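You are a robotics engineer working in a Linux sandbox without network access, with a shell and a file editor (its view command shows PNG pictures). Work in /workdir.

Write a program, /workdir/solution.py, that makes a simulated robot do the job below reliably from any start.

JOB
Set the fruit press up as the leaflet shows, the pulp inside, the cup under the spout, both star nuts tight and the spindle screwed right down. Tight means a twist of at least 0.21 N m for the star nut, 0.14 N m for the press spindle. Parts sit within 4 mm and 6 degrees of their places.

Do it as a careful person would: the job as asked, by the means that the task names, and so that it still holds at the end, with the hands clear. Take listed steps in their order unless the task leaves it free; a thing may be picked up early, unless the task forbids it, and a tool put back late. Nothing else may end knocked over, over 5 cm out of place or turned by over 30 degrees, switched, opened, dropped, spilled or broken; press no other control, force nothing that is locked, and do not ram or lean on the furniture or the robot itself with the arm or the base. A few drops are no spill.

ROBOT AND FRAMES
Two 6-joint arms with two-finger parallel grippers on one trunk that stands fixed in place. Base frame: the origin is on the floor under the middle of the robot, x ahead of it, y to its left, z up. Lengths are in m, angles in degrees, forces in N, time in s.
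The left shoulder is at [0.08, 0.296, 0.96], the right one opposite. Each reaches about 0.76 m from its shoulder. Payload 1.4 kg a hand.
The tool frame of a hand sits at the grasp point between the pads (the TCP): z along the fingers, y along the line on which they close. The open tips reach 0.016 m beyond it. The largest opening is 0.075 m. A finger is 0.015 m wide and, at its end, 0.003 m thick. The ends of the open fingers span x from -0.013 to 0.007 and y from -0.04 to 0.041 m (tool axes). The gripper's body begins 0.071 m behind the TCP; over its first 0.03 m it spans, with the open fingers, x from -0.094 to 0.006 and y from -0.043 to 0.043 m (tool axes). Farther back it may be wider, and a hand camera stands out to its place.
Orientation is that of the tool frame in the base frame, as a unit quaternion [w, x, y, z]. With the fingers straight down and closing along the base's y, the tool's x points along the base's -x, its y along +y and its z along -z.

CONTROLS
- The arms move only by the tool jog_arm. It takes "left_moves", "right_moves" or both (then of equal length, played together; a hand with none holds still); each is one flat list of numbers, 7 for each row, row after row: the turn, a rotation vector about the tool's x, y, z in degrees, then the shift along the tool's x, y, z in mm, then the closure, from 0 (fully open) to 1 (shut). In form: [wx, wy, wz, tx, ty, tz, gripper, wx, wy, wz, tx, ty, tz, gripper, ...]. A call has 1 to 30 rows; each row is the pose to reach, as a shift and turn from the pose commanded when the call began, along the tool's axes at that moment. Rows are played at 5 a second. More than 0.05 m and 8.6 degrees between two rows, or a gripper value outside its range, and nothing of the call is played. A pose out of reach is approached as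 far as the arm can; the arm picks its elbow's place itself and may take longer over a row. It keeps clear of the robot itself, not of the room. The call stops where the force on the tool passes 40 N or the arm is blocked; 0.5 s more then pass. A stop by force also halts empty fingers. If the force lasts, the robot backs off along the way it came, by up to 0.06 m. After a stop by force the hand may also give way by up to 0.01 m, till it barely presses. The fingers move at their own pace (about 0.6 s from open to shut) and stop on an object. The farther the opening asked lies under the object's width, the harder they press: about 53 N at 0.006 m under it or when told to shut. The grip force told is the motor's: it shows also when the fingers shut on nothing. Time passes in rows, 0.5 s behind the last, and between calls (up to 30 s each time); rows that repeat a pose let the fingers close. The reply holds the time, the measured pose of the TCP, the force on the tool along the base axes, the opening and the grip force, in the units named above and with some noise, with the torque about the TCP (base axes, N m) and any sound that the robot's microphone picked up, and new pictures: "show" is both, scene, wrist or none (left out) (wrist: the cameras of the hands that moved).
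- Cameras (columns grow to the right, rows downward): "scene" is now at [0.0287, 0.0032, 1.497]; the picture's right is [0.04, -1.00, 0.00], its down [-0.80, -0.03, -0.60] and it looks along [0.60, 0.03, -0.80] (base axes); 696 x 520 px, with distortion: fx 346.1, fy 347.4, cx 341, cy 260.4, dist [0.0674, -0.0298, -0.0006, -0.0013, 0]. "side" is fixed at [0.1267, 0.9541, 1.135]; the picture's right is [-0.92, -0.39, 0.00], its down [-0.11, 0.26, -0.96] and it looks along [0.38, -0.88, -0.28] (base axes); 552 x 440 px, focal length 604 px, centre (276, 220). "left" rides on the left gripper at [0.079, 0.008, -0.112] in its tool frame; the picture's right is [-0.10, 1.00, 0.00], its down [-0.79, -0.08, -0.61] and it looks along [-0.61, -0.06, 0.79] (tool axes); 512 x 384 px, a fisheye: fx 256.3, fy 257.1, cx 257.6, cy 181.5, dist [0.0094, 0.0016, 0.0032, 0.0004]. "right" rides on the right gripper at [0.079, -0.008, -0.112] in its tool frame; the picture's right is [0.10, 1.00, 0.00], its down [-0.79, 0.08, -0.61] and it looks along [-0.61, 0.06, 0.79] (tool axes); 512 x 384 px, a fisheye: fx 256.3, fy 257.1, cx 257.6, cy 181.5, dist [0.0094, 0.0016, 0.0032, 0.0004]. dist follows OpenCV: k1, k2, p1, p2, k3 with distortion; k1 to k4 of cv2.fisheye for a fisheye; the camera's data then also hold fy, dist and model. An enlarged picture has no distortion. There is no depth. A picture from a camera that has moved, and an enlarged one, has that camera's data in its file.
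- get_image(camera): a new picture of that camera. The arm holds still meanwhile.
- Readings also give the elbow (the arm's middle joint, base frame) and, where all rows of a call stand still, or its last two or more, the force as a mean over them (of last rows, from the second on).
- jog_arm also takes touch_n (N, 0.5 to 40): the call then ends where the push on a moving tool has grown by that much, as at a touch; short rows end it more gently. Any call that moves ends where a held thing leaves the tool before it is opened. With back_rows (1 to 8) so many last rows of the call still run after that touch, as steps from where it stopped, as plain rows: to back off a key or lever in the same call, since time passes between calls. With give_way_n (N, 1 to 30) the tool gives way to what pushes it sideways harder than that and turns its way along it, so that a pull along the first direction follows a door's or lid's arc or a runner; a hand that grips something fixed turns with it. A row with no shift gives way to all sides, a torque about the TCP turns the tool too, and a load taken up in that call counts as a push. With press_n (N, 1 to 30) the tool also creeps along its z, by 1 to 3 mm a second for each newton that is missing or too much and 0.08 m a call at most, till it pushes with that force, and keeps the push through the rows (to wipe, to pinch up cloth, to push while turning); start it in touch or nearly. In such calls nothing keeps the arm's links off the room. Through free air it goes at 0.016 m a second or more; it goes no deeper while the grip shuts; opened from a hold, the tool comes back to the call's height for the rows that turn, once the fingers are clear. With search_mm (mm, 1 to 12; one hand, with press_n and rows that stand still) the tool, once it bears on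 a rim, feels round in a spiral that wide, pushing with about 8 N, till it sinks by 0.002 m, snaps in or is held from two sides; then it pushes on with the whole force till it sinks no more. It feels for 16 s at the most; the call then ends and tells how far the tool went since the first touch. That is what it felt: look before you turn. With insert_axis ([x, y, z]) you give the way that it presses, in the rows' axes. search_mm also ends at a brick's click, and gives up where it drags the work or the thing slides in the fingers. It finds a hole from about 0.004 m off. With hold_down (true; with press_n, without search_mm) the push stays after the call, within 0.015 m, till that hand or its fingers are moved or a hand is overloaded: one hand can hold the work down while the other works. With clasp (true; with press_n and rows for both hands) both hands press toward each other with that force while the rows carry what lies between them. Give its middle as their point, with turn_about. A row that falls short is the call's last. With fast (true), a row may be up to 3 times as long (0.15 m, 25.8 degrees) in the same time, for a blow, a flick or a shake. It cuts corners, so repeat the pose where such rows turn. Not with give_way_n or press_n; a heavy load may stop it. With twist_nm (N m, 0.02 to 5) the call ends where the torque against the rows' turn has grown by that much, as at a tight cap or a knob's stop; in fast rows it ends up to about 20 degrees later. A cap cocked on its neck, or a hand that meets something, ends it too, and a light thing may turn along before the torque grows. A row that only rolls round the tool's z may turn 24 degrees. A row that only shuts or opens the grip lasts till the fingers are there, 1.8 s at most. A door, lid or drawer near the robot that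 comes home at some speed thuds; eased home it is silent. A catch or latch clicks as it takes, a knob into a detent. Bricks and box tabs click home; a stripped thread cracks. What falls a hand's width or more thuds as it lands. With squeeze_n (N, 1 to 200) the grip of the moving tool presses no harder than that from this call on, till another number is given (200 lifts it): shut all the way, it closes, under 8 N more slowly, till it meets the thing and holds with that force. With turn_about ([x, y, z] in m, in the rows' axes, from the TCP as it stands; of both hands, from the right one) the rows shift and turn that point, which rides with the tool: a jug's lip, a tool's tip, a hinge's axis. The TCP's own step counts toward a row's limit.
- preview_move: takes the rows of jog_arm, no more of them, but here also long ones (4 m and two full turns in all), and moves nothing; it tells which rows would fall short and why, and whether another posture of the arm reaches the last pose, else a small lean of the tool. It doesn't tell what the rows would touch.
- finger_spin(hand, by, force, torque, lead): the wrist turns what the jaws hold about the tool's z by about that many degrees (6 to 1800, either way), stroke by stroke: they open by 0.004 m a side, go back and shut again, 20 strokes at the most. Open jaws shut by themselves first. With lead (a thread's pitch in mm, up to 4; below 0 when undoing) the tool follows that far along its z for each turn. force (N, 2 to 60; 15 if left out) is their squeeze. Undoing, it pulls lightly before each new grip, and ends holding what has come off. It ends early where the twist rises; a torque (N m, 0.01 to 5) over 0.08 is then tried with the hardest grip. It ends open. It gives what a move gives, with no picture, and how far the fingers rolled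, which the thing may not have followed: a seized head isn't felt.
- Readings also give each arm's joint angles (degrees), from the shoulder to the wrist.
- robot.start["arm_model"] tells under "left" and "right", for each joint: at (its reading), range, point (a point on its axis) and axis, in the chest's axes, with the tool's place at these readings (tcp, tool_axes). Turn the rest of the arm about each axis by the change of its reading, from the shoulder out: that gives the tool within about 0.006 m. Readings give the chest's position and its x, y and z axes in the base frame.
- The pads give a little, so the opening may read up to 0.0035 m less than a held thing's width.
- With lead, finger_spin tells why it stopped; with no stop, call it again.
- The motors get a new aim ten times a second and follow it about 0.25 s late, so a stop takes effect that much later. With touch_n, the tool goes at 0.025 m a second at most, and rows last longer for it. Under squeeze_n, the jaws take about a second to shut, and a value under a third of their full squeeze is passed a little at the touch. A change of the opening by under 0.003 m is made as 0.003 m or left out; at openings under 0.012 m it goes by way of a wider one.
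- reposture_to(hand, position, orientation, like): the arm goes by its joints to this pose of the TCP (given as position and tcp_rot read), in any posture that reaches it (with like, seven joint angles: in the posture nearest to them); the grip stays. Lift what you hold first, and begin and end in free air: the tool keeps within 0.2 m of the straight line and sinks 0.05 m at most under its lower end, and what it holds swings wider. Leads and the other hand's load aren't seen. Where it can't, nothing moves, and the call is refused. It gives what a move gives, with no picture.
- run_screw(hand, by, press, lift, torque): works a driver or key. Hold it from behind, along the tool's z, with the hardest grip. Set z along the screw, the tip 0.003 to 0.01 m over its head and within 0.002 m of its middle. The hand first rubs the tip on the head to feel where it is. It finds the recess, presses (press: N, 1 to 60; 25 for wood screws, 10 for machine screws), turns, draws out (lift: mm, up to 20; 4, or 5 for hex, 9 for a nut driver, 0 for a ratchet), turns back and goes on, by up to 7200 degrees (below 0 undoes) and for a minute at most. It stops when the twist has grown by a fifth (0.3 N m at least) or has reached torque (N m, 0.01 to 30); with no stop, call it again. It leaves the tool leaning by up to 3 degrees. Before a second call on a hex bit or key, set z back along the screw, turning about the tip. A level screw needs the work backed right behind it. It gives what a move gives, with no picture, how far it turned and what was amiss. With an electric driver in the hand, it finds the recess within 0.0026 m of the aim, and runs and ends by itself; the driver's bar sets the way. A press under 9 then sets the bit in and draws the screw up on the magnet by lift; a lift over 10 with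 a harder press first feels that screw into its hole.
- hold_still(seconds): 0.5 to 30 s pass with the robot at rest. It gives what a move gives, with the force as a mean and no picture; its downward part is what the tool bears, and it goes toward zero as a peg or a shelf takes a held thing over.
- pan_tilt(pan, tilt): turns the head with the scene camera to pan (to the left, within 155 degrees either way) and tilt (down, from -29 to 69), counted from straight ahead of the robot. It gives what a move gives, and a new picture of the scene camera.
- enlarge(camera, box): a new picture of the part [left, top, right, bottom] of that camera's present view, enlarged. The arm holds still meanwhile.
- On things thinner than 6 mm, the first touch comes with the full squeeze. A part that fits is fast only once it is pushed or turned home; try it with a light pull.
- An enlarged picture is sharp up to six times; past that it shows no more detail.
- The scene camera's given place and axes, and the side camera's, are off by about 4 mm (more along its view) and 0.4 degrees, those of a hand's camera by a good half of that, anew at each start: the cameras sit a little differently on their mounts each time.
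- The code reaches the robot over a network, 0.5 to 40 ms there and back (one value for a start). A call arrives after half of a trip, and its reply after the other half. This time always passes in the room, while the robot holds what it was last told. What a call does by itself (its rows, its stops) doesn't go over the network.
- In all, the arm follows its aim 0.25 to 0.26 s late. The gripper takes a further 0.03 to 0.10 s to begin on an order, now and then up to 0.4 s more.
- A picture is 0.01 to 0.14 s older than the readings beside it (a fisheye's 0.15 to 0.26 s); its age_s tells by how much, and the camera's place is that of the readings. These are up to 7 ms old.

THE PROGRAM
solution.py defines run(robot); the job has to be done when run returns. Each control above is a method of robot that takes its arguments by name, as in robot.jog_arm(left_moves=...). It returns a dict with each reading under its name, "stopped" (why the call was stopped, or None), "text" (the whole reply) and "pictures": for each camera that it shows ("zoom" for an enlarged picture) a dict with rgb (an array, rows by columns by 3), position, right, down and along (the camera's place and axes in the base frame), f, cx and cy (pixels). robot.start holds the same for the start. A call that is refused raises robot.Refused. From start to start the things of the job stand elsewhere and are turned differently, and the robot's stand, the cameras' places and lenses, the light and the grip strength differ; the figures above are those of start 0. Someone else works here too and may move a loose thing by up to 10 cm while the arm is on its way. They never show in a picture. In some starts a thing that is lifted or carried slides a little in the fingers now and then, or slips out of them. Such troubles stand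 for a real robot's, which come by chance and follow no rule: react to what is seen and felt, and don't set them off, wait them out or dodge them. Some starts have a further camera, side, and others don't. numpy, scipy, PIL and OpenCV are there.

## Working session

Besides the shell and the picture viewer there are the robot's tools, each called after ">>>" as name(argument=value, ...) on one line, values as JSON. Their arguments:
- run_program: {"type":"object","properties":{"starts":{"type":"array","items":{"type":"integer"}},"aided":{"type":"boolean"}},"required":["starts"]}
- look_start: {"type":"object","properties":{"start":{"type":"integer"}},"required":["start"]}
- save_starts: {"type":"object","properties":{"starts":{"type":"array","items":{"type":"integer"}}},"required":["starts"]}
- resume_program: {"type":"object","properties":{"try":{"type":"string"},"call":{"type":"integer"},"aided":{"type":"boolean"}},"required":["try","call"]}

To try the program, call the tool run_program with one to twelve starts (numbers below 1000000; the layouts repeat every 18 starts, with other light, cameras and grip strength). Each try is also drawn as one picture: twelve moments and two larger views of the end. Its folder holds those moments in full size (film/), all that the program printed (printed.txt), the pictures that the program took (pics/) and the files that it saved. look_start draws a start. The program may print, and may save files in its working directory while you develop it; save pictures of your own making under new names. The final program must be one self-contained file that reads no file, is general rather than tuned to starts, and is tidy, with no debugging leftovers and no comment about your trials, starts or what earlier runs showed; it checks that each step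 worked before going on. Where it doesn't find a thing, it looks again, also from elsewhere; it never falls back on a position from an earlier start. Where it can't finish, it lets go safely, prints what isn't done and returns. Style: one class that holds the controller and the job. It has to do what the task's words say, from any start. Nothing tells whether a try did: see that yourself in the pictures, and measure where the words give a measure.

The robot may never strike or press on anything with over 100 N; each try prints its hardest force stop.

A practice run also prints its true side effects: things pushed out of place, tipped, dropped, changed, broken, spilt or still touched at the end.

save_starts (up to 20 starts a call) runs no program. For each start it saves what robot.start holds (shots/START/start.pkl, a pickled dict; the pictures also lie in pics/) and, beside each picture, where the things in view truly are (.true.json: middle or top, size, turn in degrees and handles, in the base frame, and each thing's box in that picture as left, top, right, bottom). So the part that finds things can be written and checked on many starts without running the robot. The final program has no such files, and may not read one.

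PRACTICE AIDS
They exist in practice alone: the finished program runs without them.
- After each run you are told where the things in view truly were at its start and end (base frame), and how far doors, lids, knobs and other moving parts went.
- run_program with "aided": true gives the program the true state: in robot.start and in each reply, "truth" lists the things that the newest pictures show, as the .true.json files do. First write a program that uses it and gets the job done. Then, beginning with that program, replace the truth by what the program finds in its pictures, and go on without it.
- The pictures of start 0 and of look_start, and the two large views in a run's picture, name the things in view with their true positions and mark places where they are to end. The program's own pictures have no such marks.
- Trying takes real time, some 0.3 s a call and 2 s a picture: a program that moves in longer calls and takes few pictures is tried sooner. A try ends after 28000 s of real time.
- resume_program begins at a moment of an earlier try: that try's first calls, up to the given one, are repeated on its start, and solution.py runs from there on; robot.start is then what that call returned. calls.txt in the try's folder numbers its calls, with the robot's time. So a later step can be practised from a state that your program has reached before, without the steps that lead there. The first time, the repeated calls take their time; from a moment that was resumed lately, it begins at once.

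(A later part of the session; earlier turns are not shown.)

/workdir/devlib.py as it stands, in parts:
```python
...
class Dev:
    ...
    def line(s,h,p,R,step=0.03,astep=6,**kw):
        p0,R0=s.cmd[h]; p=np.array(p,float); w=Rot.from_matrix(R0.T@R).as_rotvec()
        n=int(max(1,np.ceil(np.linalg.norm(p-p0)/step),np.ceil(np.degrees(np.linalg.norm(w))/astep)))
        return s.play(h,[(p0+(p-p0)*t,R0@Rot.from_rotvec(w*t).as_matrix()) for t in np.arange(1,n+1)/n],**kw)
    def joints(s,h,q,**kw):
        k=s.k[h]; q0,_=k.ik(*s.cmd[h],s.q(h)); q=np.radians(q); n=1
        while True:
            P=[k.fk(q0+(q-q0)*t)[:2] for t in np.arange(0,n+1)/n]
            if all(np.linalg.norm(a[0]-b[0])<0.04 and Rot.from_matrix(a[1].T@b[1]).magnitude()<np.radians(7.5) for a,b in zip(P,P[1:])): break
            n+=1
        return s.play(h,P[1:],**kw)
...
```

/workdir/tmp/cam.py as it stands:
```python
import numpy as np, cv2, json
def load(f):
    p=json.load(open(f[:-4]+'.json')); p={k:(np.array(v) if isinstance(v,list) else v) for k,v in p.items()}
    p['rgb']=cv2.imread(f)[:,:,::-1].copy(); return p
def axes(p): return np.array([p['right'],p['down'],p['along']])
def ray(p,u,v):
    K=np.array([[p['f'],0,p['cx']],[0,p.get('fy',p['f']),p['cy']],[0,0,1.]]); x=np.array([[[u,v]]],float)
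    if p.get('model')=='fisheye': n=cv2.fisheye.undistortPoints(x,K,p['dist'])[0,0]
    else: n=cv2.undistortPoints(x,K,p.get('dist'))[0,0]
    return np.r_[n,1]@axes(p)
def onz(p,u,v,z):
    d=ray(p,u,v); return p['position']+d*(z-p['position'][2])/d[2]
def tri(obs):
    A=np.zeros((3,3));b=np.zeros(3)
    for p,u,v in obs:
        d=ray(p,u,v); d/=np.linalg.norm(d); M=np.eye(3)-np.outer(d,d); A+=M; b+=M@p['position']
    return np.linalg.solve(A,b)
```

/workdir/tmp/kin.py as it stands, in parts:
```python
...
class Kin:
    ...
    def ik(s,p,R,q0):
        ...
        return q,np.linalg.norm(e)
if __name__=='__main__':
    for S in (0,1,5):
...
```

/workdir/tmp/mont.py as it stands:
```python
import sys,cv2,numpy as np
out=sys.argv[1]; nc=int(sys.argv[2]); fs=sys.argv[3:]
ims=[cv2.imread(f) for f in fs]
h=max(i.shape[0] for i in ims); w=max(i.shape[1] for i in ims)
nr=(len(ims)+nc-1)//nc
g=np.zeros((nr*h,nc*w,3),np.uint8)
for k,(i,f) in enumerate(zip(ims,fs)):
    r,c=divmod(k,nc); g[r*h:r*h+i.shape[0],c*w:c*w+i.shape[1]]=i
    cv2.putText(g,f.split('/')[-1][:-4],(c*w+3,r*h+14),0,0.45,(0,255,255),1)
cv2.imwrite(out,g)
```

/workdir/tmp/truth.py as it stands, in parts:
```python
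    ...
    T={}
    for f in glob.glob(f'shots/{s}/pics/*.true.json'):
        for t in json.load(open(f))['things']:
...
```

View /workdir/tmp/m.png

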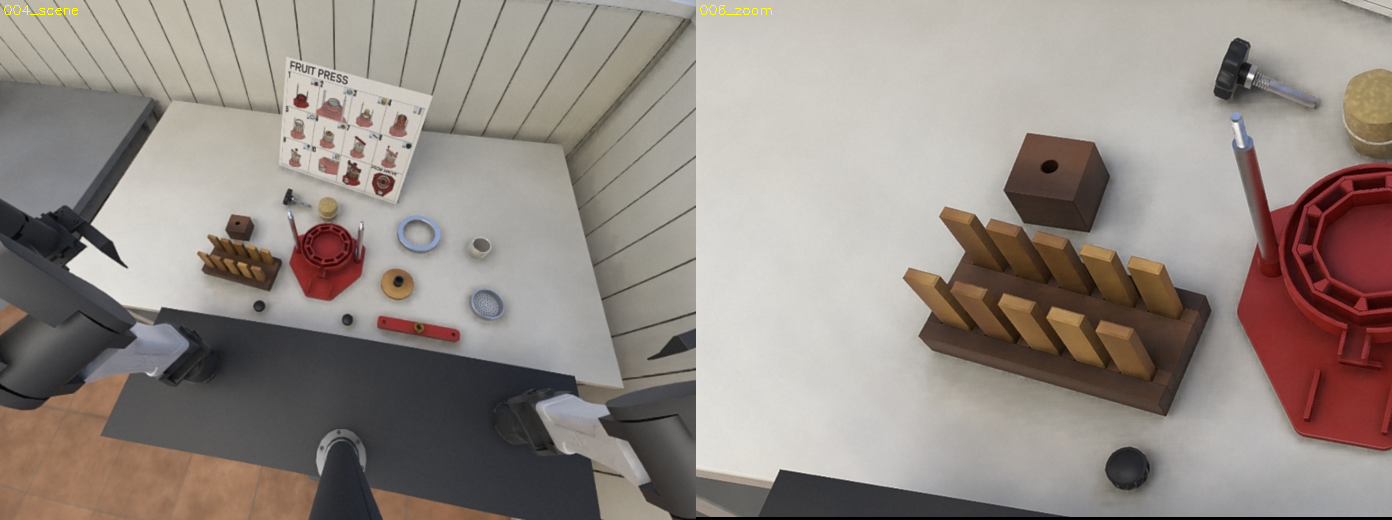

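```bash
cd /workdir; python3 -c "
import sys; sys.path.insert(0,'tmp')
from cam import *
p=load('survey/4/004_scene.png')
for n,u,v,z in (('nut',259,305,.755),('nut',347,319,.755),('cup',481,246,.77),('spindle',293,199,.76),('block',239,222,.785),('plat',163,308,0.85),('plat',574,375,.85)): print(n,onz(p,u,v,z).round(3))
"
cat >> devlib.py <<'E'
RD=np.diag([-1.,1,-1])
def ori(yaw,tilt): return Rot.from_euler('ZY',[yaw,-tilt],degrees=True).as_matrix()@RD
def fisheye_px(pic,P):
    c=np.array([pic['right'],pic['down'],pic['along']])@(np.array(P)-pic['position']); r=np.hypot(c[0],c[1]); t=np.arctan2(r,c[2])
    return np.array([pic['cx']+pic['f']*t*c[0]/r,pic['cy']+pic['f']*t*c[1]/r])
def lookpose(P,yaw,tilt,d,ang=18):
    R=ori(yaw,tilt); a=np.radians(ang)
    return np.array(P)-R@(np.array([0.079,0,-0.112])+d*np.array([-np.sin(a),0,np.cos(a)])),R
def goto(d,h,p,R):
    q,e=d.k[h].ik(p,R,d.q(h))
    if e>1e-3: print('unreachable',p.round(3)); return False
    d.joints(h,np.degrees(q)); return True
E
cat > solution.py <<'E'
import sys; sys.path.insert(0,'/workdir')
from devlib import *
def run(robot):
    d=Dev(robot); log=[]
    d.joints('right',[-60,-15,110,80,90,0])
    def shot(h,P,yaw,tilt,dist,w,ang=18):
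        p,R=lookpose(P,yaw,tilt,dist,ang)
        if not goto(d,h,p,R): return
        robot.hold_still(seconds=0.5)
        r=robot.get_image(camera=h); d.last={**d.last,**{k:v for k,v in r.items() if k!='pictures'}}; pic=r['pictures'][h]
        u=fisheye_px(pic,P); log.append((h,{k:v for k,v in r.items() if k!='pictures'},d.cmd[h]))
        if w: robot.enlarge(camera=h,box=[int(max(0,u[0]-w/2)),int(max(0,u[1]-w*.375)),int(u[0]+w/2),int(max(0,u[1]-w*.375)+w*.75)])
    B=[0.40,0.113,0.80]
    for yaw,tilt,dist in ((-30,10,0.29),(0,25,0.33),(-60,25,0.33),(-30,40,0.38),(40,5,0.29),(-100,5,0.29)):
        shot('left',B,yaw,tilt,dist,240)
    robot.enlarge(camera='side',box=[100,0,400,240])
    shot('left',[0.57,0.25,0.76],-5,25,0.36,130)
    shot('left',[0.24,0.27,0.75],-5,0,0.31,100)
    robot.get_image(camera='side')
    d.joints('left',[-60,-15,110,80,90,0])
    for P,yaw,tilt,dist,w in (([0.235,-0.151,0.75],30,0,0.31,220),([0.35,-0.091,0.75],30,10,0.31,130),([0.33,-0.325,0.75],0,10,0.31,130),([0.522,-0.142,0.75],15,30,0.36,150),([0.5,-0.32,0.75],0,30,0.36,130)):
        shot('right',P,yaw,tilt,dist,w)
    pickle.dump(log,open('log.pkl','wb'))
E
```

```text
nut [0.225 0.261 0.755]
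nut [0.224 0.028 0.755]
cup [ 0.489 -0.315  0.77 ]
spindle [0.576 0.254 0.76 ]
block [0.449 0.379 0.785]
plat [0.159 0.436 0.85 ]
plat [ 0.16  -0.441  0.85 ]
```

>>> run_program(starts=[4])

```text
start 4: the program ran to its end; ended at 48 s after 56 calls; force stops 0; side effects: none; picture: runs/007_start4/film.png
truly, at the start (base frame, m): press base middle [0.378, 0.113, 0.838], turned -91.0 degrees; oak stave middle [0.314, 0.413, 0.791], turned -97.0 degrees; oak stave middle [0.309, 0.377, 0.791], turned -97.0 degrees; oak stave middle [0.305, 0.341, 0.791], turned -97.0 degrees; oak stave middle [0.301, 0.306, 0.791], turned -97.0 degrees; oak stave middle [0.296, 0.27, 0.791], turned -97.0 degrees; oak stave middle [0.365, 0.406, 0.791], turned -97.0 degrees; oak stave middle [0.361, 0.371, 0.791], turned -97.0 degrees; oak stave middle [0.357, 0.335, 0.791], turned -97.0 degrees; oak stave middle [0.352, 0.299, 0.791], turned -97.0 degrees; oak stave middle [0.348, 0.264, 0.791], turned -97.0 degrees; strainer dish middle [0.33, -0.325, 0.749], turned -179.0 degrees; apple pulp parcel middle [0.552, 0.138, 0.767], turned -56.0 degrees; top hoop middle [0.522, -0.142, 0.748], turned -75.0 degrees; pressing plate middle [0.35, -0.091, 0.757], turned -106.0 degrees; cross beam middle [0.235, -0.151, 0.752], turned -91.0 degrees
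truly, at the end (base frame, m): press base middle [0.378, 0.113, 0.838], turned -91.0 degrees; oak stave middle [0.314, 0.413, 0.791], turned -97.0 degrees; oak stave middle [0.309, 0.377, 0.791], turned -97.0 degrees; oak stave middle [0.305, 0.341, 0.791], turned -97.0 degrees; oak stave middle [0.301, 0.306, 0.791], turned -97.0 degrees; oak stave middle [0.296, 0.27, 0.791], turned -97.0 degrees; oak stave middle [0.365, 0.406, 0.791], turned -97.0 degrees; oak stave middle [0.361, 0.371, 0.791], turned -97.0 degrees; oak stave middle [0.357, 0.335, 0.791], turned -97.0 degrees; oak stave middle [0.352, 0.299, 0.791], turned -97.0 degrees; oak stave middle [0.348, 0.264, 0.791], turned -97.0 degrees; strainer dish middle [0.33, -0.325, 0.749], turned -179.0 degrees; apple pulp parcel middle [0.552, 0.138, 0.767], turned -56.0 degrees; top hoop middle [0.522, -0.142, 0.748], turned -75.0 degrees; pressing plate middle [0.35, -0.091, 0.757], turned -106.0 degrees; cross beam middle [0.235, -0.151, 0.752], turned -91.0 degrees
```

```bash
cd /workdir; P=runs/007_start4/pics; ls $P/*.png | xargs -n1 basename | tr '\n' ' '; Z=($(ls $P/*zoom.png)); L=($(ls $P/*left.png)); python3 tmp/mont.py tmp/m.png 3 ${L[1]} ${Z[0]} ${Z[1]} ${Z[3]} ${Z[4]} ${Z[6]} ${Z[7]} ${Z[8]} $(ls $P/*side.png | tail -1); cat ${Z[0]%.png}.json
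```

```text
000_left.png 000_right.png 000_scene.png 000_side.png 005_left.png 006_zoom.png 009_left.png 010_zoom.png 014_left.png 015_zoom.png 018_left.png 019_zoom.png 023_left.png 024_zoom.png 028_left.png 029_zoom.png 030_zoom.png 034_left.png 035_zoom.png 038_left.png 039_zoom.png 040_side.png 045_right.png 046_zoom.png 050_right.png 051_zoom.png 054_right.png 055_zoom.png 059_right.png 060_zoom.png 063_right.png 064_zoom.png {"position": [0.2821, 0.1907, 1.0589], "right": [0.5697, 0.8217, 0.0116], "down": [0.5573, -0.3965, 0.7296], "along": [0.604, -0.4092, -0.6839], "f": 424.4, "cx": 257.3, "cy": 432.7, "age_s": 0.197}
```

View /workdir/tmp/m.png

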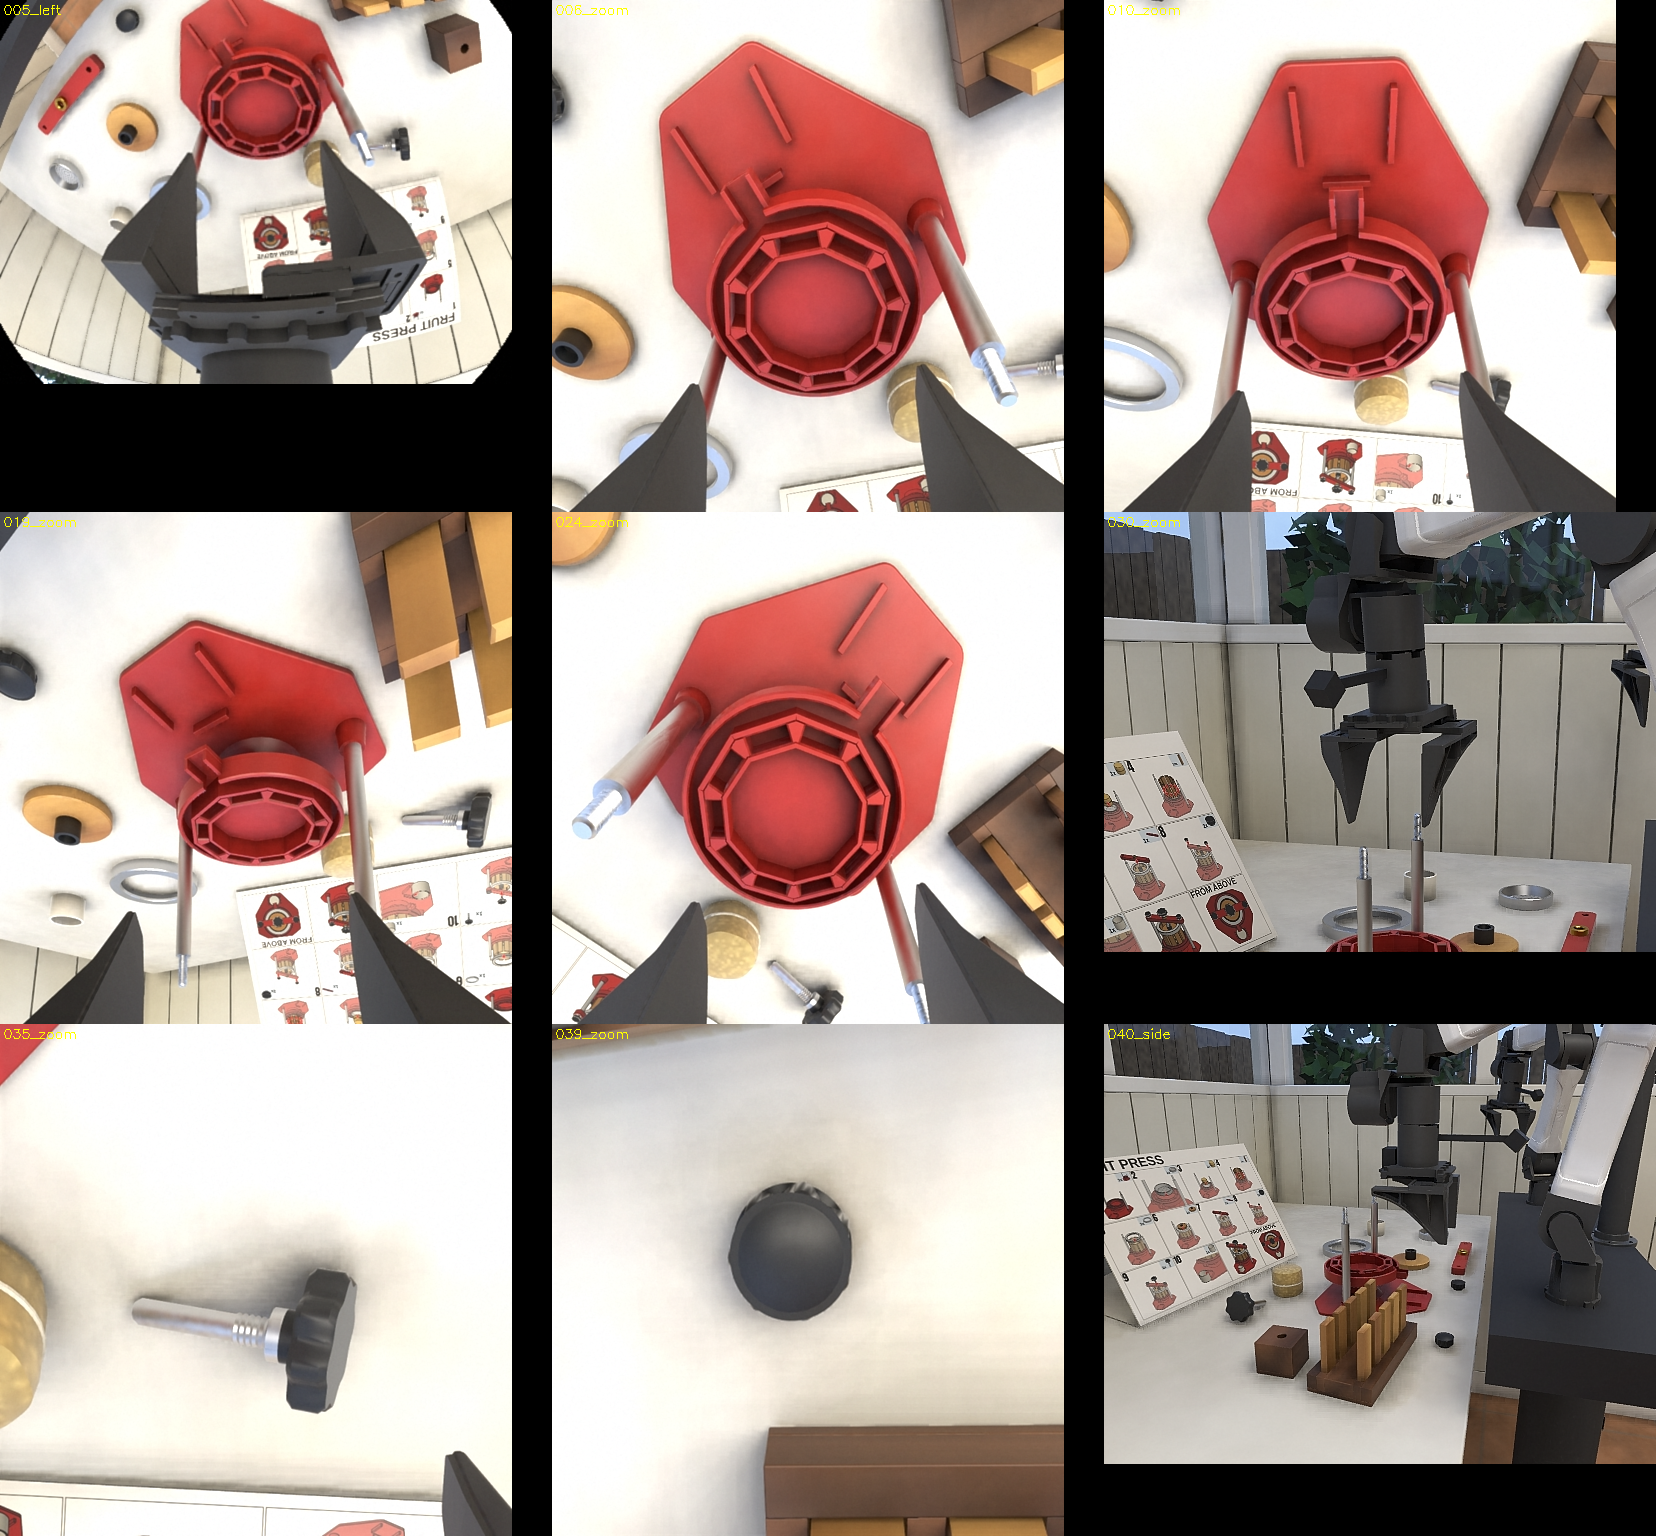

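```bash
cd /workdir; cat > tmp/meas.py <<'E'
import sys; sys.path.insert(0,'tmp')
from cam import *
# rectify scene zoom of base onto horizontal planes, in base-local frame
s=int(sys.argv[1]); p=load(f'survey/{s}/005_zoom.png')
c={9:(0.446,0.067,-91),12:(0.428,0.038,-89),0:(0.566,0.052,90)}[s]
out=[]
for z in (0.745,0.808):
    a=np.radians(c[2]-90); X=np.array([np.cos(a),np.sin(a),0]); Y=np.array([-np.sin(a),np.cos(a),0])
    g=np.arange(-130,130,1/3)/1000; xx,yy=np.meshgrid(g,g)
    P=np.array([c[0],c[1],z])+xx[...,None]*X-yy[...,None]*Y
    q=(P-p['position'])@axes(p).T
    im=cv2.remap(p['rgb'],(p['cx']+p['f']*q[...,0]/q[...,2]).astype('f4'),(p['cy']+p['f']*q[...,1]/q[...,2]).astype('f4'),cv2.INTER_CUBIC)[:,:,::-1].copy()
    for k in range(0,780,60):
        cv2.line(im,(k+30,0),(k+30,8),(0,255,0)); cv2.putText(im,str(int(k/3-120)),(k+20,20),0,0.35,(255,0,0)); cv2.line(im,(0,k+30),(8,k+30),(0,255,0)); cv2.putText(im,str(-int(k/3-120)),(10,k+34),0,0.35,(255,0,0))
    out.append(im)
cv2.imwrite('tmp/m.png',np.hstack(out))
E
python3 tmp/meas.py 12
```

```text
(no output)
```

View /workdir/tmp/m.png

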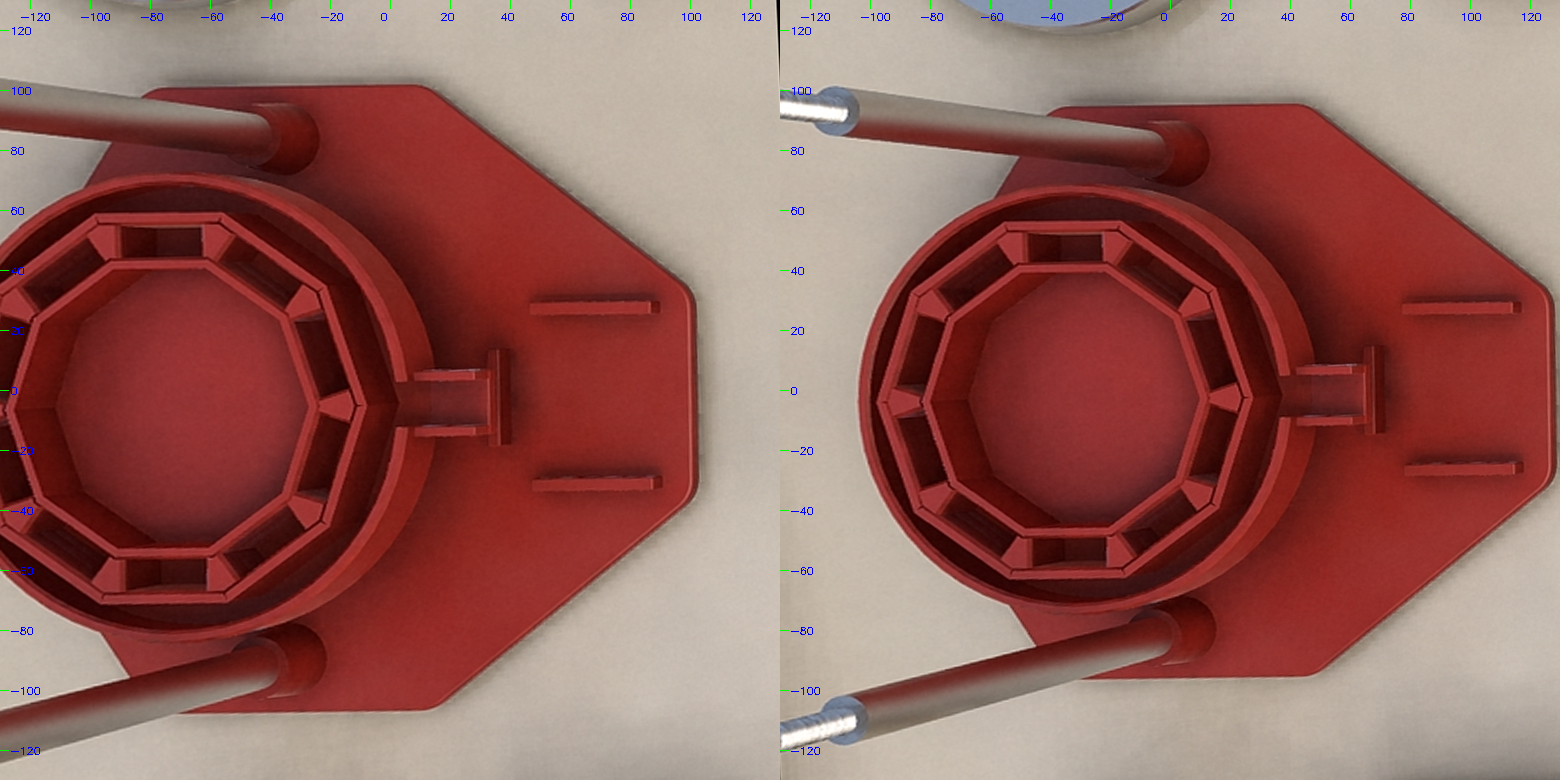

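```bash
cd /workdir; mkdir -p src; cat > src/a_vision.py <<'E'
import math

import cv2
import numpy as np
from scipy.spatial.transform import Rotation

MM = 0.001
UP = np.array([0.0, 0.0, 1.0])


# ---------------------------------------------------------------- frames

def frame(p=(0, 0, 0), R=None):
    T = np.eye(4)
    T[:3, 3] = p
    if R is not None:
        T[:3, :3] = R
    return T


def rot(w):
    return cv2.Rodrigues(np.asarray(w, float))[0]


def rotvec(R):
    return Rotation.from_matrix(R[:3, :3]).as_rotvec()


def rot_z(deg):
    return rot([0, 0, math.radians(deg)])


def flat(x, y, z, yaw=0.0):
    return frame((x, y, z), rot_z(yaw))


def inv(T):
    return frame(-T[:3, :3].T @ T[:3, 3], T[:3, :3].T)


def apply(T, P):
    return np.asarray(P, float) @ T[:3, :3].T + T[:3, 3]


def nudged(T, x):
    """T shifted by x[:3] and turned about its own origin by x[3:], both in the outer axes."""
    return frame(T[:3, 3] + x[:3], rot(x[3:]) @ T[:3, :3])


def gap_to(A, B):
    """The nudge that takes A to B."""
    return np.r_[B[:3, 3] - A[:3, 3], rotvec(B[:3, :3] @ A[:3, :3].T)]


def unit(v):
    v = np.asarray(v, float)
    return v / np.maximum(np.linalg.norm(v, axis=-1, keepdims=True), 1e-12)


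def norm(v):
    return float(np.linalg.norm(v))


def heading(v):
    return math.degrees(math.atan2(v[1], v[0]))


def wrap(deg, period=360.0):
    return (deg + period / 2) % period - period / 2


def lean(T):
    return math.degrees(math.acos(min(1.0, max(-1.0, T[2, 2]))))


def spread(mm, deg):
    """Standard deviations of a nudge, from one value or three for the shift and for the turn."""
    return np.r_[np.ones(3) * mm * MM, np.radians(np.ones(3) * deg)]


# ---------------------------------------------------------------- shapes (drawn in mm)

ANY, LIGHT, RED, DARK, WOOD, BLUE = range(6)
TINTS = np.array([[0, 0, 0], [.6, .2, .2], [1, -.5, -.5], [-.33, -.33, -.33], [.1, .9, -1], [-1, 0, 1]], np.float32)


def line(a, b, side, tint, step=4.0):
    """Edge samples: place, tangent, the side that has more of the tint, and the tint."""
    a, b = np.array(a, float), np.array(b, float)
    n = max(1, int(round(norm(b - a) / step)))
    P = a + (b - a) * ((np.arange(n) + 0.5) / n)[:, None]
    return np.c_[P * MM, np.tile(np.r_[unit(b - a), unit(side), tint], (n, 1))]


def outline(corners, z, tint, inward=1, trim=1.5, step=4.0):
    """Edges of a level polygon whose corners run anticlockwise."""
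    C = np.c_[np.array(corners, float), np.full(len(corners), z)]
    out = []
    for a, b in zip(C, np.roll(C, -1, 0)):
        t = unit(b - a)
        out.append(line(a + trim * t, b - trim * t, inward * np.cross(UP, t), tint, step))
    return np.vstack(out)


def circle(r, z, tint, side=(-1, 0), at=(0, 0), step=4.0):
    """A level circle; side is given as (outward, upward)."""
    n = max(12, int(2 * math.pi * r / step))
    a = np.arange(n) * 2 * math.pi / n
    out = np.c_[np.cos(a), np.sin(a), 0 * a]
    return np.c_[(out * r + [at[0], at[1], z]) * MM, np.cross(UP, out), out * side[0] + UP * side[1], np.full(n, tint)]


def oblong(x0, x1, y0, y1):
    return [(x0, y0), (x1, y0), (x1, y1), (x0, y1)]


def polygon(n, apothem, first=0.0):
    a = np.radians(first + np.arange(n) * 360.0 / n)
    return np.c_[np.cos(a), np.sin(a)] * apothem / math.cos(math.pi / n)


def turned(corners, deg):
    return np.array(corners, float) @ rot_z(deg)[:2, :2].T


def tube(r, z0, z1, bore=0.0, at=(0, 0)):
    return "tube", np.array([at[0], at[1], bore, r, z0, z1]) * MM


def prism(corners, z0, z1):
    C = np.array(corners, float) * MM
    t = unit(np.roll(C, -1, 0) - C)
    N = np.c_[t[:, 1], -t[:, 0]]
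    return "hull", np.vstack([np.c_[N, np.zeros(len(C)), (N * C).sum(1)], [0, 0, 1, z1 * MM], [0, 0, -1, -z0 * MM]])


def shape(edges=(), barrels=(), solids=()):
    """barrels are upright cylinders (x, y, r, z0, z1, tint) whose contours depend on the view."""
    return {"edges": np.vstack(edges) if len(edges) else np.zeros((0, 10)), "barrels": list(barrels), "solids": list(solids)}


def edges_from(model, eye):
    out = [model["edges"]]
    for x, y, r, z0, z1, tint in model["barrels"]:
        d = eye[:2] / MM - (x, y)
        half = math.degrees(math.acos(min(1.0, r / max(norm(d), 1e-6))))
        for s in (1, -1):
            e = rot_z(heading(d) + s * half)[:, 0]
            out.append(line(e * r + [x, y, z0], e * r + [x, y, z1], -e, tint))
    return np.vstack(out)


def hidden(solids, P, eye, skin=0.4 * MM):
    """Which of the points P lie behind one of the solids as seen from eye."""
    D = eye - P
    out = np.zeros(len(P), bool)
    for kind, s in solids:
        if kind == "hull":
            rate = D @ s[:, :3].T
            t = (s[:, 3] - skin - P @ s[:, :3].T) / np.where(np.abs(rate) < 1e-9, 1e-9, rate)
            enter = np.where(rate <= -1e-9, t, 0).max(1).clip(0)
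            out |= enter < np.where(rate > -1e-9, t, 1).min(1).clip(None, 1)
        else:
            dz = np.where(np.abs(D[:, 2]) < 1e-9, 1e-9, D[:, 2])
            ta, tb = (s[4] + skin - P[:, 2]) / dz, (s[5] - skin - P[:, 2]) / dz
            t0, t1 = np.minimum(ta, tb).clip(0), np.maximum(ta, tb).clip(None, 1)
            q, d = P[:, :2] - s[:2], D[:, :2]
            tm = np.clip(-(q * d).sum(1) / ((d * d).sum(1) + 1e-12), t0, np.maximum(t0, t1))
            r0, r1, rm = (np.hypot(*(q + d * t[:, None]).T) for t in (t0, t1, tm))
            out |= (t0 < t1) & (rm < s[3] - skin) & (np.maximum(r0, r1) > s[2] + skin)
    return out


# ---------------------------------------------------------------- pictures

def camera_frame(pic):
    R = np.array([pic["right"], pic["down"], pic["along"]], float).T
    return frame(pic["position"], Rotation.from_matrix(R).as_matrix())


def pixels(pic, C):
    """Pixels of points given in the camera's frame."""
    z = np.maximum(C[..., 2], 1e-3)
    x, y = C[..., 0] / z, C[..., 1] / z
    k = pic.get("dist")
    if k is not None and pic.get("model") == "fisheye":
        r = np.hypot(x, y) + 1e-9
        t = np.arctan(r)
        s = t * (1 + k[0] * t ** 2 + k[1] * t ** 4 + k[2] * t ** 6 + k[3] * t ** 8) / r
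        x, y = x * s, y * s
    elif k is not None:
        q = np.minimum(x * x + y * y, 2.5)
        s = 1 + k[0] * q + k[1] * q * q + k[4] * q ** 3
        x, y = (x * s + 2 * k[2] * x * y + k[3] * (q + 2 * x * x), y * s + k[2] * (q + 2 * y * y) + 2 * k[3] * x * y)
    return np.stack([pic["cx"] + pic["f"] * x, pic["cy"] + pic.get("fy", pic["f"]) * y], -1)


def sample(image, U):
    U = U.astype(np.float32) - 0.5
    return cv2.remap(image, U[..., 0], U[..., 1], cv2.INTER_LINEAR, borderMode=cv2.BORDER_REPLICATE)


def smoothed(pic, sigma):
    key = ("smooth", sigma)
    if key not in pic:
        pic[key] = cv2.GaussianBlur(pic["rgb"].astype(np.float32), (0, 0), sigma)
    return pic[key]


def in_picture(pic, U, margin=3):
    h, w = pic["rgb"].shape[:2]
    return (U[..., 0] > margin) & (U[..., 0] < w - margin) & (U[..., 1] > margin) & (U[..., 1] < h - margin)


def seen_edges(pic, model, T, blockers=()):
    """The model's edges that the camera can see; T and the blockers' frames are given in the camera's frame."""
    eye = inv(T)[:3, 3]
    E = edges_from(model, eye)
    C = apply(T, E[:, :3])
    keep = (C[:, 2] > 0.02) & in_picture(pic, pixels(pic, C)) & (np.abs((unit(eye - E[:, :3]) * E[:, 3:6]).sum(1)) < 0.97)
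    keep[keep] = ~hidden(model["solids"], E[keep, :3], eye)
    for solids, B, skin in blockers:
        keep[keep] = ~hidden(solids, apply(inv(B), C[keep]), inv(B)[:3, 3], skin)
    return E[keep]


def edge_geometry(pic, E, T):
    """Pixels, picture normals, and how far each edge moves along its normal for a shift along the camera's axes."""
    C = apply(T, E[:, :3])
    U = pixels(pic, C)
    G = np.stack([(pixels(pic, C + 1e-5 * e) - U) * 1e5 for e in np.eye(3)], -1)
    t = unit(np.einsum("nij,nj->ni", G, E[:, 3:6] @ T[:3, :3].T))
    n = np.c_[-t[:, 1], t[:, 0]]
    n *= np.where(np.einsum("ni,nij,nj->n", n, G, E[:, 6:9] @ T[:3, :3].T) < 0, -1.0, 1.0)[:, None]
    return C, U, n, np.einsum("ni,nij->nj", n, G)


def edge_profiles(pic, E, U, n, reach, stride=1.0):
    """How much the picture looks like each edge, at offsets up to reach pixels along its normal."""
    s = np.arange(-math.ceil(reach / stride) - 1, math.ceil(reach / stride) + 2) * stride
    t = np.c_[-n[:, 1], n[:, 0]]
    image = smoothed(pic, 0.7 * stride)
    V = sum(sample(image, (U + t * w * stride)[:, None] + n[:, None] * s[None, :, None]) for w in (-1.5, 0, 1.5)) / 3
    dV = (V[:, 2:] - V[:, :-2]) / (V[:, 1:-1].max(2, keepdims=True) + 40)
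    tint = E[:, 9].astype(int)
    g = np.einsum("nsc,nc->ns", dV, TINTS[tint])
    g[tint == ANY] = 0.58 * np.linalg.norm(dV[tint == ANY], axis=2)
    return s[1:-1], g


def find_edges(pic, E, U, n, reach, floor=0.025):
    """Offset of the likeliest edge along each normal, and its strength (0 where there is none)."""
    stride = 1.0 if reach < 9 else 2.0 if reach < 24 else 3.0
    s, g = edge_profiles(pic, E, U, n, reach + stride, stride)
    a, b, c = g[:, :-2], g[:, 1:-1], g[:, 2:]
    merit = np.where((b >= a) & (b > c) & (b > floor), np.sqrt(b.clip(0, 0.35)) * np.exp(-0.8 * (s[1:-1] / reach) ** 2), 0)
    i, k = np.arange(len(E)), merit.argmax(1)
    a, b, c = a[i, k], b[i, k], c[i, k]
    shift = stride * 0.5 * (a - c) / np.minimum(a - 2 * b + c, -1e-9)
    found = merit[i, k] > 0
    return np.where(found, s[1:-1][k] + shift, 0), np.where(found, b, 0)
E
cat > tmp/basefit.py <<'E'
import sys; sys.path[:0]=['tmp','src']
from cam import load
from a_vision import *
import glob,json,pickle
P0=dict(ft=5,xb=-74,yb=55,xs0=-45,xs1=45,ys=104,xf=134,yf=34,rx0=84,rx1=123,ry=28.5,rw=1.5,rz=13,bx=72,by=16,R=71,Ri=68,zb0=48,zb=66,a0=43,a1=46,a2=55.5,a3=58.5,sw=13,zr=68,py=87,pr=7,pz=170,sr=4,sz=197,px=0,spx=86,spy=8,spz=64,zf=52)
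def base(p):
    g=type('o',(),p)
    foot=[(g.xb,-g.yb),(g.xs0,-g.ys),(g.xs1,-g.ys),(g.xf,-g.yf),(g.xf,g.yf),(g.xs1,g.ys),(g.xs0,g.ys),(g.xb,g.yb)]
    L=lambda a,b,s,t,n: line(a,b,s,t,norm(np.subtract(b,a))/n)
    def O(c,z,t,inw,trim,n):
        C=np.c_[np.array(c,float),np.full(len(c),z)]; o=[]
        for a,b in zip(C,np.roll(C,-1,0)):
            u=unit(b-a); o.append(L(a+trim*u,b-trim*u,inw*np.cross(UP,u),t,n))
        return np.vstack(o)
    Ci=lambda r,z,t,side,at,n: circle(r,z,t,side,at,2*np.pi*r/(n+.5))
    E=[O(foot,g.ft,RED,1,6,12),O(foot,0.0,RED,1,6,12),Ci(g.R,g.zb,ANY,(-1,0),(0,0),90)[3:-2],Ci(g.Ri,g.zb,LIGHT,(1,0),(0,0),90)[3:-2],Ci(g.R,g.zb0,LIGHT,(0,1),(0,0),90)[3:-2],
       O(polygon(10,g.a0),g.zr,LIGHT,-1,2,5),O(polygon(10,g.a3),g.zr,LIGHT,1,2,6)]
    for k in range(10):
        c=turned(oblong(g.a1,g.a2,-g.sw,g.sw),18+36*k); E.append(O(c,g.zr,LIGHT,-1,2,3))
    S=[prism(foot,0,g.ft),tube(g.R,g.zb0,g.zf),tube(g.R,g.zb0,g.zb,g.Ri),tube(g.a3,g.zb0,g.zr,g.a0+2),prism(oblong(60,g.spx,-10,10),g.zb0,g.spz),tube(24,0,g.zb0)]
    B=[]
    for s in (1,-1):
        at=(g.px,s*g.py)
        E+=[Ci(g.pr,g.pz,ANY,(-1,0),at,12),Ci(g.sr-.7,g.sz,ANY,(-1,0),at,12)]
        E.append(O(oblong(g.rx0,g.rx1,s*g.ry-g.rw,s*g.ry+g.rw),g.rz,LIGHT,1,1,4))
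        B+=[(*at,g.pr,110,160,ANY),(*at,g.sr,175,191,ANY)]
        S+=[tube(g.pr,0,g.pz,0,at),tube(g.sr,0,g.sz,0,at),tube(11,0,20,0,at)]
    E.append(O(oblong(g.bx-1.5,g.bx+1.5,-g.by,g.by),g.rz,LIGHT,1,1,4))
    return shape(E,B,S)
def draw(pic,m,T,sc=1.5,bl=()):
    im=cv2.resize(pic['rgb'][:,:,::-1],None,fx=sc,fy=sc,interpolation=cv2.INTER_CUBIC); E=seen_edges(pic,m,T,bl); U=pixels(pic,apply(T,E[:,:3]))*sc-.5
    for u in U: cv2.circle(im,(int(u[0]*8),int(u[1]*8)),8,(0,255,0),-1,cv2.LINE_AA,3)
    return im
def visible_idx(pic,m,T):
    eye=inv(T)[:3,3]; E=edges_from(m,eye); C=apply(T,E[:,:3])
    return np.where(in_picture(pic,pixels(pic,C))&~hidden(m['solids'],E[:,:3],eye)&(np.abs((unit(eye-E[:,:3])*E[:,3:6]).sum(1))<.97))[0]
def posefit(pic,m,T,reaches,sd):
    T0=T
    for reach in reaches:
        E=seen_edges(pic,m,T); C,U,n,G=edge_geometry(pic,E,T); d,st=find_edges(pic,E,U,n,reach)
        J=np.c_[G,np.cross(C-T[:3,3],G)]; x=np.zeros(6); x0=gap_to(T0,T)
        for it in range(4):
            w=np.sqrt(st.clip(0,.2)/.2)/(1+((d-J@x)/(reach*.3))**2)/(reach*.5)**2
            x=np.linalg.solve(J.T@(J*w[:,None])+np.diag(1/sd**2),J.T@(w*d)-x0/sd**2)
        T=nudged(T,x)
    return T,np.mean((np.abs(d)<1.2)&(st>0))
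def bundle(views,build,p,free,iters,log=True):
    for reach in iters:
        m=build(p); ms=[build({**p,k:p[k]+0.02}) for k in free]; n_=len(free); N=n_+6*len(views)
        H=np.zeros((N,N)); b=np.zeros(N)
        for vi,v in enumerate(views):
            pic,T,T0,sd=v; eye=inv(T)[:3,3]; idx=visible_idx(pic,m,T); E=edges_from(m,eye)[idx]
            C,U,n,G=edge_geometry(pic,E,T); d,st=find_edges(pic,E,U,n,reach)
            Js=np.array([(((edges_from(k,eye)[idx,:3]-E[:,:3])@T[:3,:3].T)*G).sum(1)/0.02 for k in ms]).T
            J=np.c_[Js,G,np.cross(C-T[:3,3],G)]; w=np.sqrt(st.clip(0,.2)/.2)/(1+(d/(reach*.35))**2)
            ix=np.r_[0:n_,n_+6*vi:n_+6*vi+6]; H[np.ix_(ix,ix)]+=J.T@(J*w[:,None]); b[ix]+=J.T@(w*d)
            H[ix[n_:],ix[n_:]]+=1/sd**2; b[ix[n_:]]-=gap_to(T0,T)/sd**2
        H[range(n_),range(n_)]+=1
        x=np.linalg.solve(H,b)
        for k,dx in zip(free,x): p[k]+=dx
        for vi,v in enumerate(views): v[1]=nudged(v[1],x[n_+6*vi:n_+6*vi+6])
    if log: print({k:round(float(p[k]),1) for k in free})
def truth(s,name):
    for f in glob.glob(f'shots/{s}/pics/*.true.json'):
        for t in json.load(open(f))['things']:
            if t['name']==name: return t
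def base_true(s):
    t=truth(s,'press base'); return flat(*t['centre'][:2],0.74,t['yaw']-90)@frame((-0.030,0,0))
if __name__=='__main__':
    p=dict(P0); m=base(p); views=[]
    L=[(s,f'survey/{s}/005_zoom.png') for s in (0,3,4,5,9,12,15,16)]+[(s,f'survey/{s}/008_zoom.png') for s in (0,4,9)]+[(4,f'runs/007_start4/pics/{n}_zoom.png') for n in ('006','010','015','019','024','029')]
    for s,f in L:
        pic=load(f); T0=inv(camera_frame(pic))@base_true(s); hand='007' in f
        sd=spread(20,4) if hand else spread(6,0.7); rng=np.random.default_rng(0)
        c=[posefit(pic,m,nudged(T0,rng.normal(size=6)*sd*.5*(k>0)),(30,20,12,8,5,4,3),sd) for k in range(25 if hand else 8)]
        T,q=max(c,key=lambda a:a[1]); print(f,round(q,2),(gap_to(T0,T)*[1e3,1e3,1e3,57,57,57]).round(1)); views.append([pic,T,T0,sd])
    free=[k for k in p if k not in('sz','ys','spx','spy','spz','zf','px')]
    bundle(views,base,p,free,(8,8,6,6,5,5,4,4,3,3,3,3,2,2,2))
    pickle.dump((p,[v[1:] for v in views],L),open('tmp/basefit.pkl','wb'))
    m=base(p); cv2.imwrite('tmp/m.png',np.hstack([draw(views[i][0],m,views[i][1])[:660] for i in (10,15)]))
E
time python3 tmp/basefit.py
```

```text
survey/0/005_zoom.png 0.48 [ 2.6 -2.9 -5.5  0.1  0.1  0. ]
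survey/3/005_zoom.png 0.51 [10.6 -1.4 -2.2  0.   0.2  0. ]
survey/4/005_zoom.png 0.51 [ 1.3  3.9 -5.2  0.1  0.2  0.8]
survey/5/005_zoom.png 0.54 [9.4 0.6 1.9 0.2 0.3 0.4]
survey/9/005_zoom.png 0.51 [-5.7 -1.4  1.7 -0.1  0.1  0.7]
survey/12/005_zoom.png 0.49 [-2.5 -3.2 -0.9 -0.1 -0.2 -0.5]
survey/15/005_zoom.png 0.54 [ 3.3 -1.6  1.2 -0.2  0.3 -0.1]
survey/16/005_zoom.png 0.55 [ 7.1  0.9 -2.4 -0.1 -0.1 -0.2]
survey/0/008_zoom.png 0.5 [ 6.   0.9 -0.1 -0.  -0.1 -0.3]
survey/4/008_zoom.png 0.47 [-3.3 -1.6  1.1 -0.3 -0.   0.4]
survey/9/008_zoom.png 0.55 [-6.6 -2.8 -5.9 -0.  -0.2  0.3]
runs/007_start4/pics/006_zoom.png 0.63 [ 1.5  6.5  3.  -0.7 -1.2  4.1]
runs/007_start4/pics/010_zoom.png 0.55 [-5.1 10.6  2.8 -1.4 -2.2  2.4]
runs/007_start4/pics/015_zoom.png 0.6 [ 8.8  1.8 -1.2  0.7 -0.9  3.9]
runs/007_start4/pics/019_zoom.png 0.6 [ 6.5  8.2  4.4 -0.3 -1.2  3.5]
runs/007_start4/pics/024_zoom.png 0.7 [-5.3  2.7 -0.8 -1.5 -3.   2.9]
runs/007_start4/pics/029_zoom.png 0.61 [ 6.9  2.8 -1.6  1.4 -2.   4.1]
{'ft': 0.1, 'xb': -74.7, 'yb': 59.5, 'xs0': -46.4, 'xs1': 46.1, 'xf': 134.4, 'yf': 33.8, 'rx0': 84.3, 'rx1': 124.0, 'ry': 29.0, 'rw': 2.1, 'rz': 9.3, 'bx': 72.5, 'by': 15.9, 'R': 72.0, 'Ri': 68.0, 'zb0': 43.8, 'zb': 61.2, 'a0': 42.2, 'a1': 45.9, 'a2': 55.3, 'a3': 59.5, 'sw': 12.3, 'zr': 65.8, 'py': 86.1, 'pr': 6.8, 'pz': 164.8, 'sr': 3.9}
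real	0m18.136s
user	0m17.496s
sys	0m0.278s
```

View /workdir/tmp/m.png

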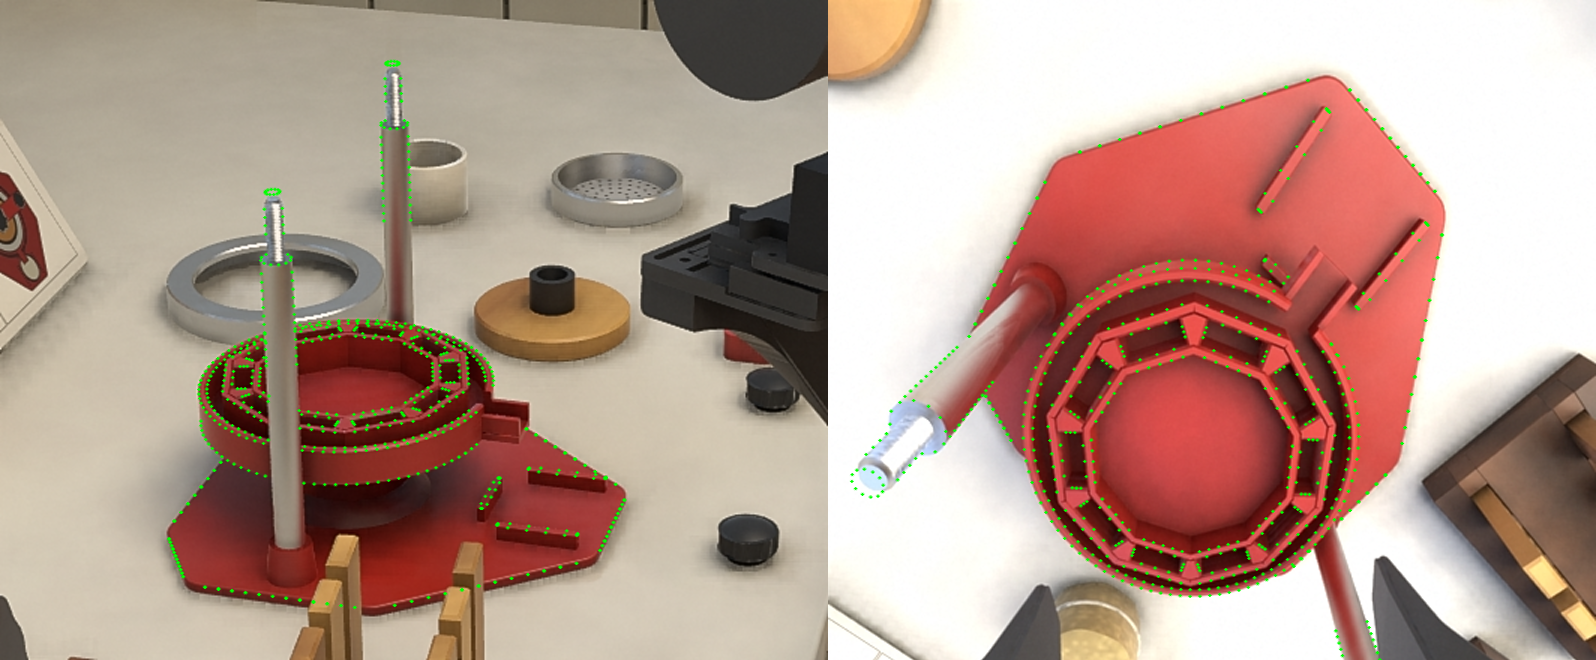

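```bash
cd /workdir; python3 - <<'E'
import re
s=open('src/a_vision.py').read()
s=s.replace('''    """Edge samples: place, tangent, the side that has more of the tint, and the tint."""''','''    """Edge samples: place, tangent, the side that has more of the tint, the tint, and a flag for contours."""''')
s=s.replace("np.r_[unit(b - a), unit(side), tint], (n, 1))]","np.r_[unit(b - a), unit(side), tint, 0], (n, 1))]")
s=s.replace("out * side[0] + UP * side[1], np.full(n, tint)]","out * side[0] + UP * side[1],\n                 np.full(n, tint), 0 * a]")
s=s.replace("np.zeros((0, 10))","np.zeros((0, 11))")
s=s.replace('''def oblong(''','''def contour(E, sign=1):
    """Marks edges that count only when seen from their tinted side (or, with sign -1, from the other)."""
    E[:, 10] = sign
    return E


def oblong(''')
s=s.replace('''    keep = (C[:, 2] > 0.02) & in_picture(pic, pixels(pic, C)) & (np.abs((unit(eye - E[:, :3]) * E[:, 3:6]).sum(1)) < 0.97)
''','''    view = unit(eye - E[:, :3])
    keep = (C[:, 2] > 0.02) & in_picture(pic, pixels(pic, C)) & (np.abs((view * E[:, 3:6]).sum(1)) < 0.97)
    keep &= (view * E[:, 6:9]).sum(1) * E[:, 10] >= 0
''')
open('src/a_vision.py','w').write(s)
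s=open('tmp/basefit.py').read()
s=s.replace("E=[O(foot,g.ft,RED,1,6,12),O(foot,0.0,RED,1,6,12),","E=[contour(O(foot,g.ft,RED,1,6,12)),contour(O(foot,0.0,RED,1,6,12),-1),")
s=s.replace("&~hidden(m['solids'],E[:,:3],eye)","&(((eye-E[:,:3])*E[:,6:9]).sum(1)*E[:,10]>=0)&~hidden(m['solids'],E[:,:3],eye)")
s=re.sub(r"P0=dict\(.*\)\n","P0=dict(ft=5,xb=-74.5,yb=59.5,xs0=-46,xs1=46,ys=104,xf=134,yf=34,rx0=84,rx1=124,ry=29,rw=2,rz=13,bx=72.5,by=16,R=72,Ri=68,zb0=47.5,zb=65,a0=42.5,a1=45.9,a2=55.3,a3=59.3,sw=12.4,zr=69.5,py=86,pr=7,pz=169,sr=4,sz=197,px=0,spx=90,spy=8,spz=62,zf=54)\n",s,1)
s=s.replace("if k not in('sz','ys'","if k not in('ys'")
open('tmp/basefit.py','w').write(s)
E
python3 tmp/basefit.py | tail -8
```

```text
survey/9/008_zoom.png 0.82 [-7.  -1.9  7.2  0.3  0.2  0.2]
runs/007_start4/pics/006_zoom.png 0.88 [ 1.3  6.3  3.6 -0.9 -1.5  3.9]
runs/007_start4/pics/010_zoom.png 0.82 [-5.1 10.3  4.4 -1.9 -2.1  2.6]
runs/007_start4/pics/015_zoom.png 0.9 [ 8.2  0.5  2.   0.3 -1.5  3.8]
runs/007_start4/pics/019_zoom.png 0.79 [ 6.1  7.3  6.2 -0.8 -1.4  3.3]
runs/007_start4/pics/024_zoom.png 0.9 [-5.   2.6 -0.1 -1.8 -2.6  3. ]
runs/007_start4/pics/029_zoom.png 0.9 [ 6.6  2.6 -0.2  1.  -1.9  4. ]
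{'ft': 3.0, 'xb': -74.1, 'yb': 59.8, 'xs0': -46.0, 'xs1': 45.7, 'xf': 134.0, 'yf': 33.9, 'rx0': 84.4, 'rx1': 124.3, 'ry': 29.0, 'rw': 2.1, 'rz': 11.3, 'bx': 72.8, 'by': 15.9, 'R': 72.2, 'Ri': 68.2, 'zb0': 45.7, 'zb': 63.1, 'a0': 42.4, 'a1': 46.0, 'a2': 55.5, 'a3': 59.6, 'sw': 12.4, 'zr': 67.7, 'py': 86.4, 'pr': 6.9, 'pz': 166.4, 'sr': 3.8, 'sz': 195.4}<stdin>:23: DeprecationWarning: 'count' is passed as positional argument
```

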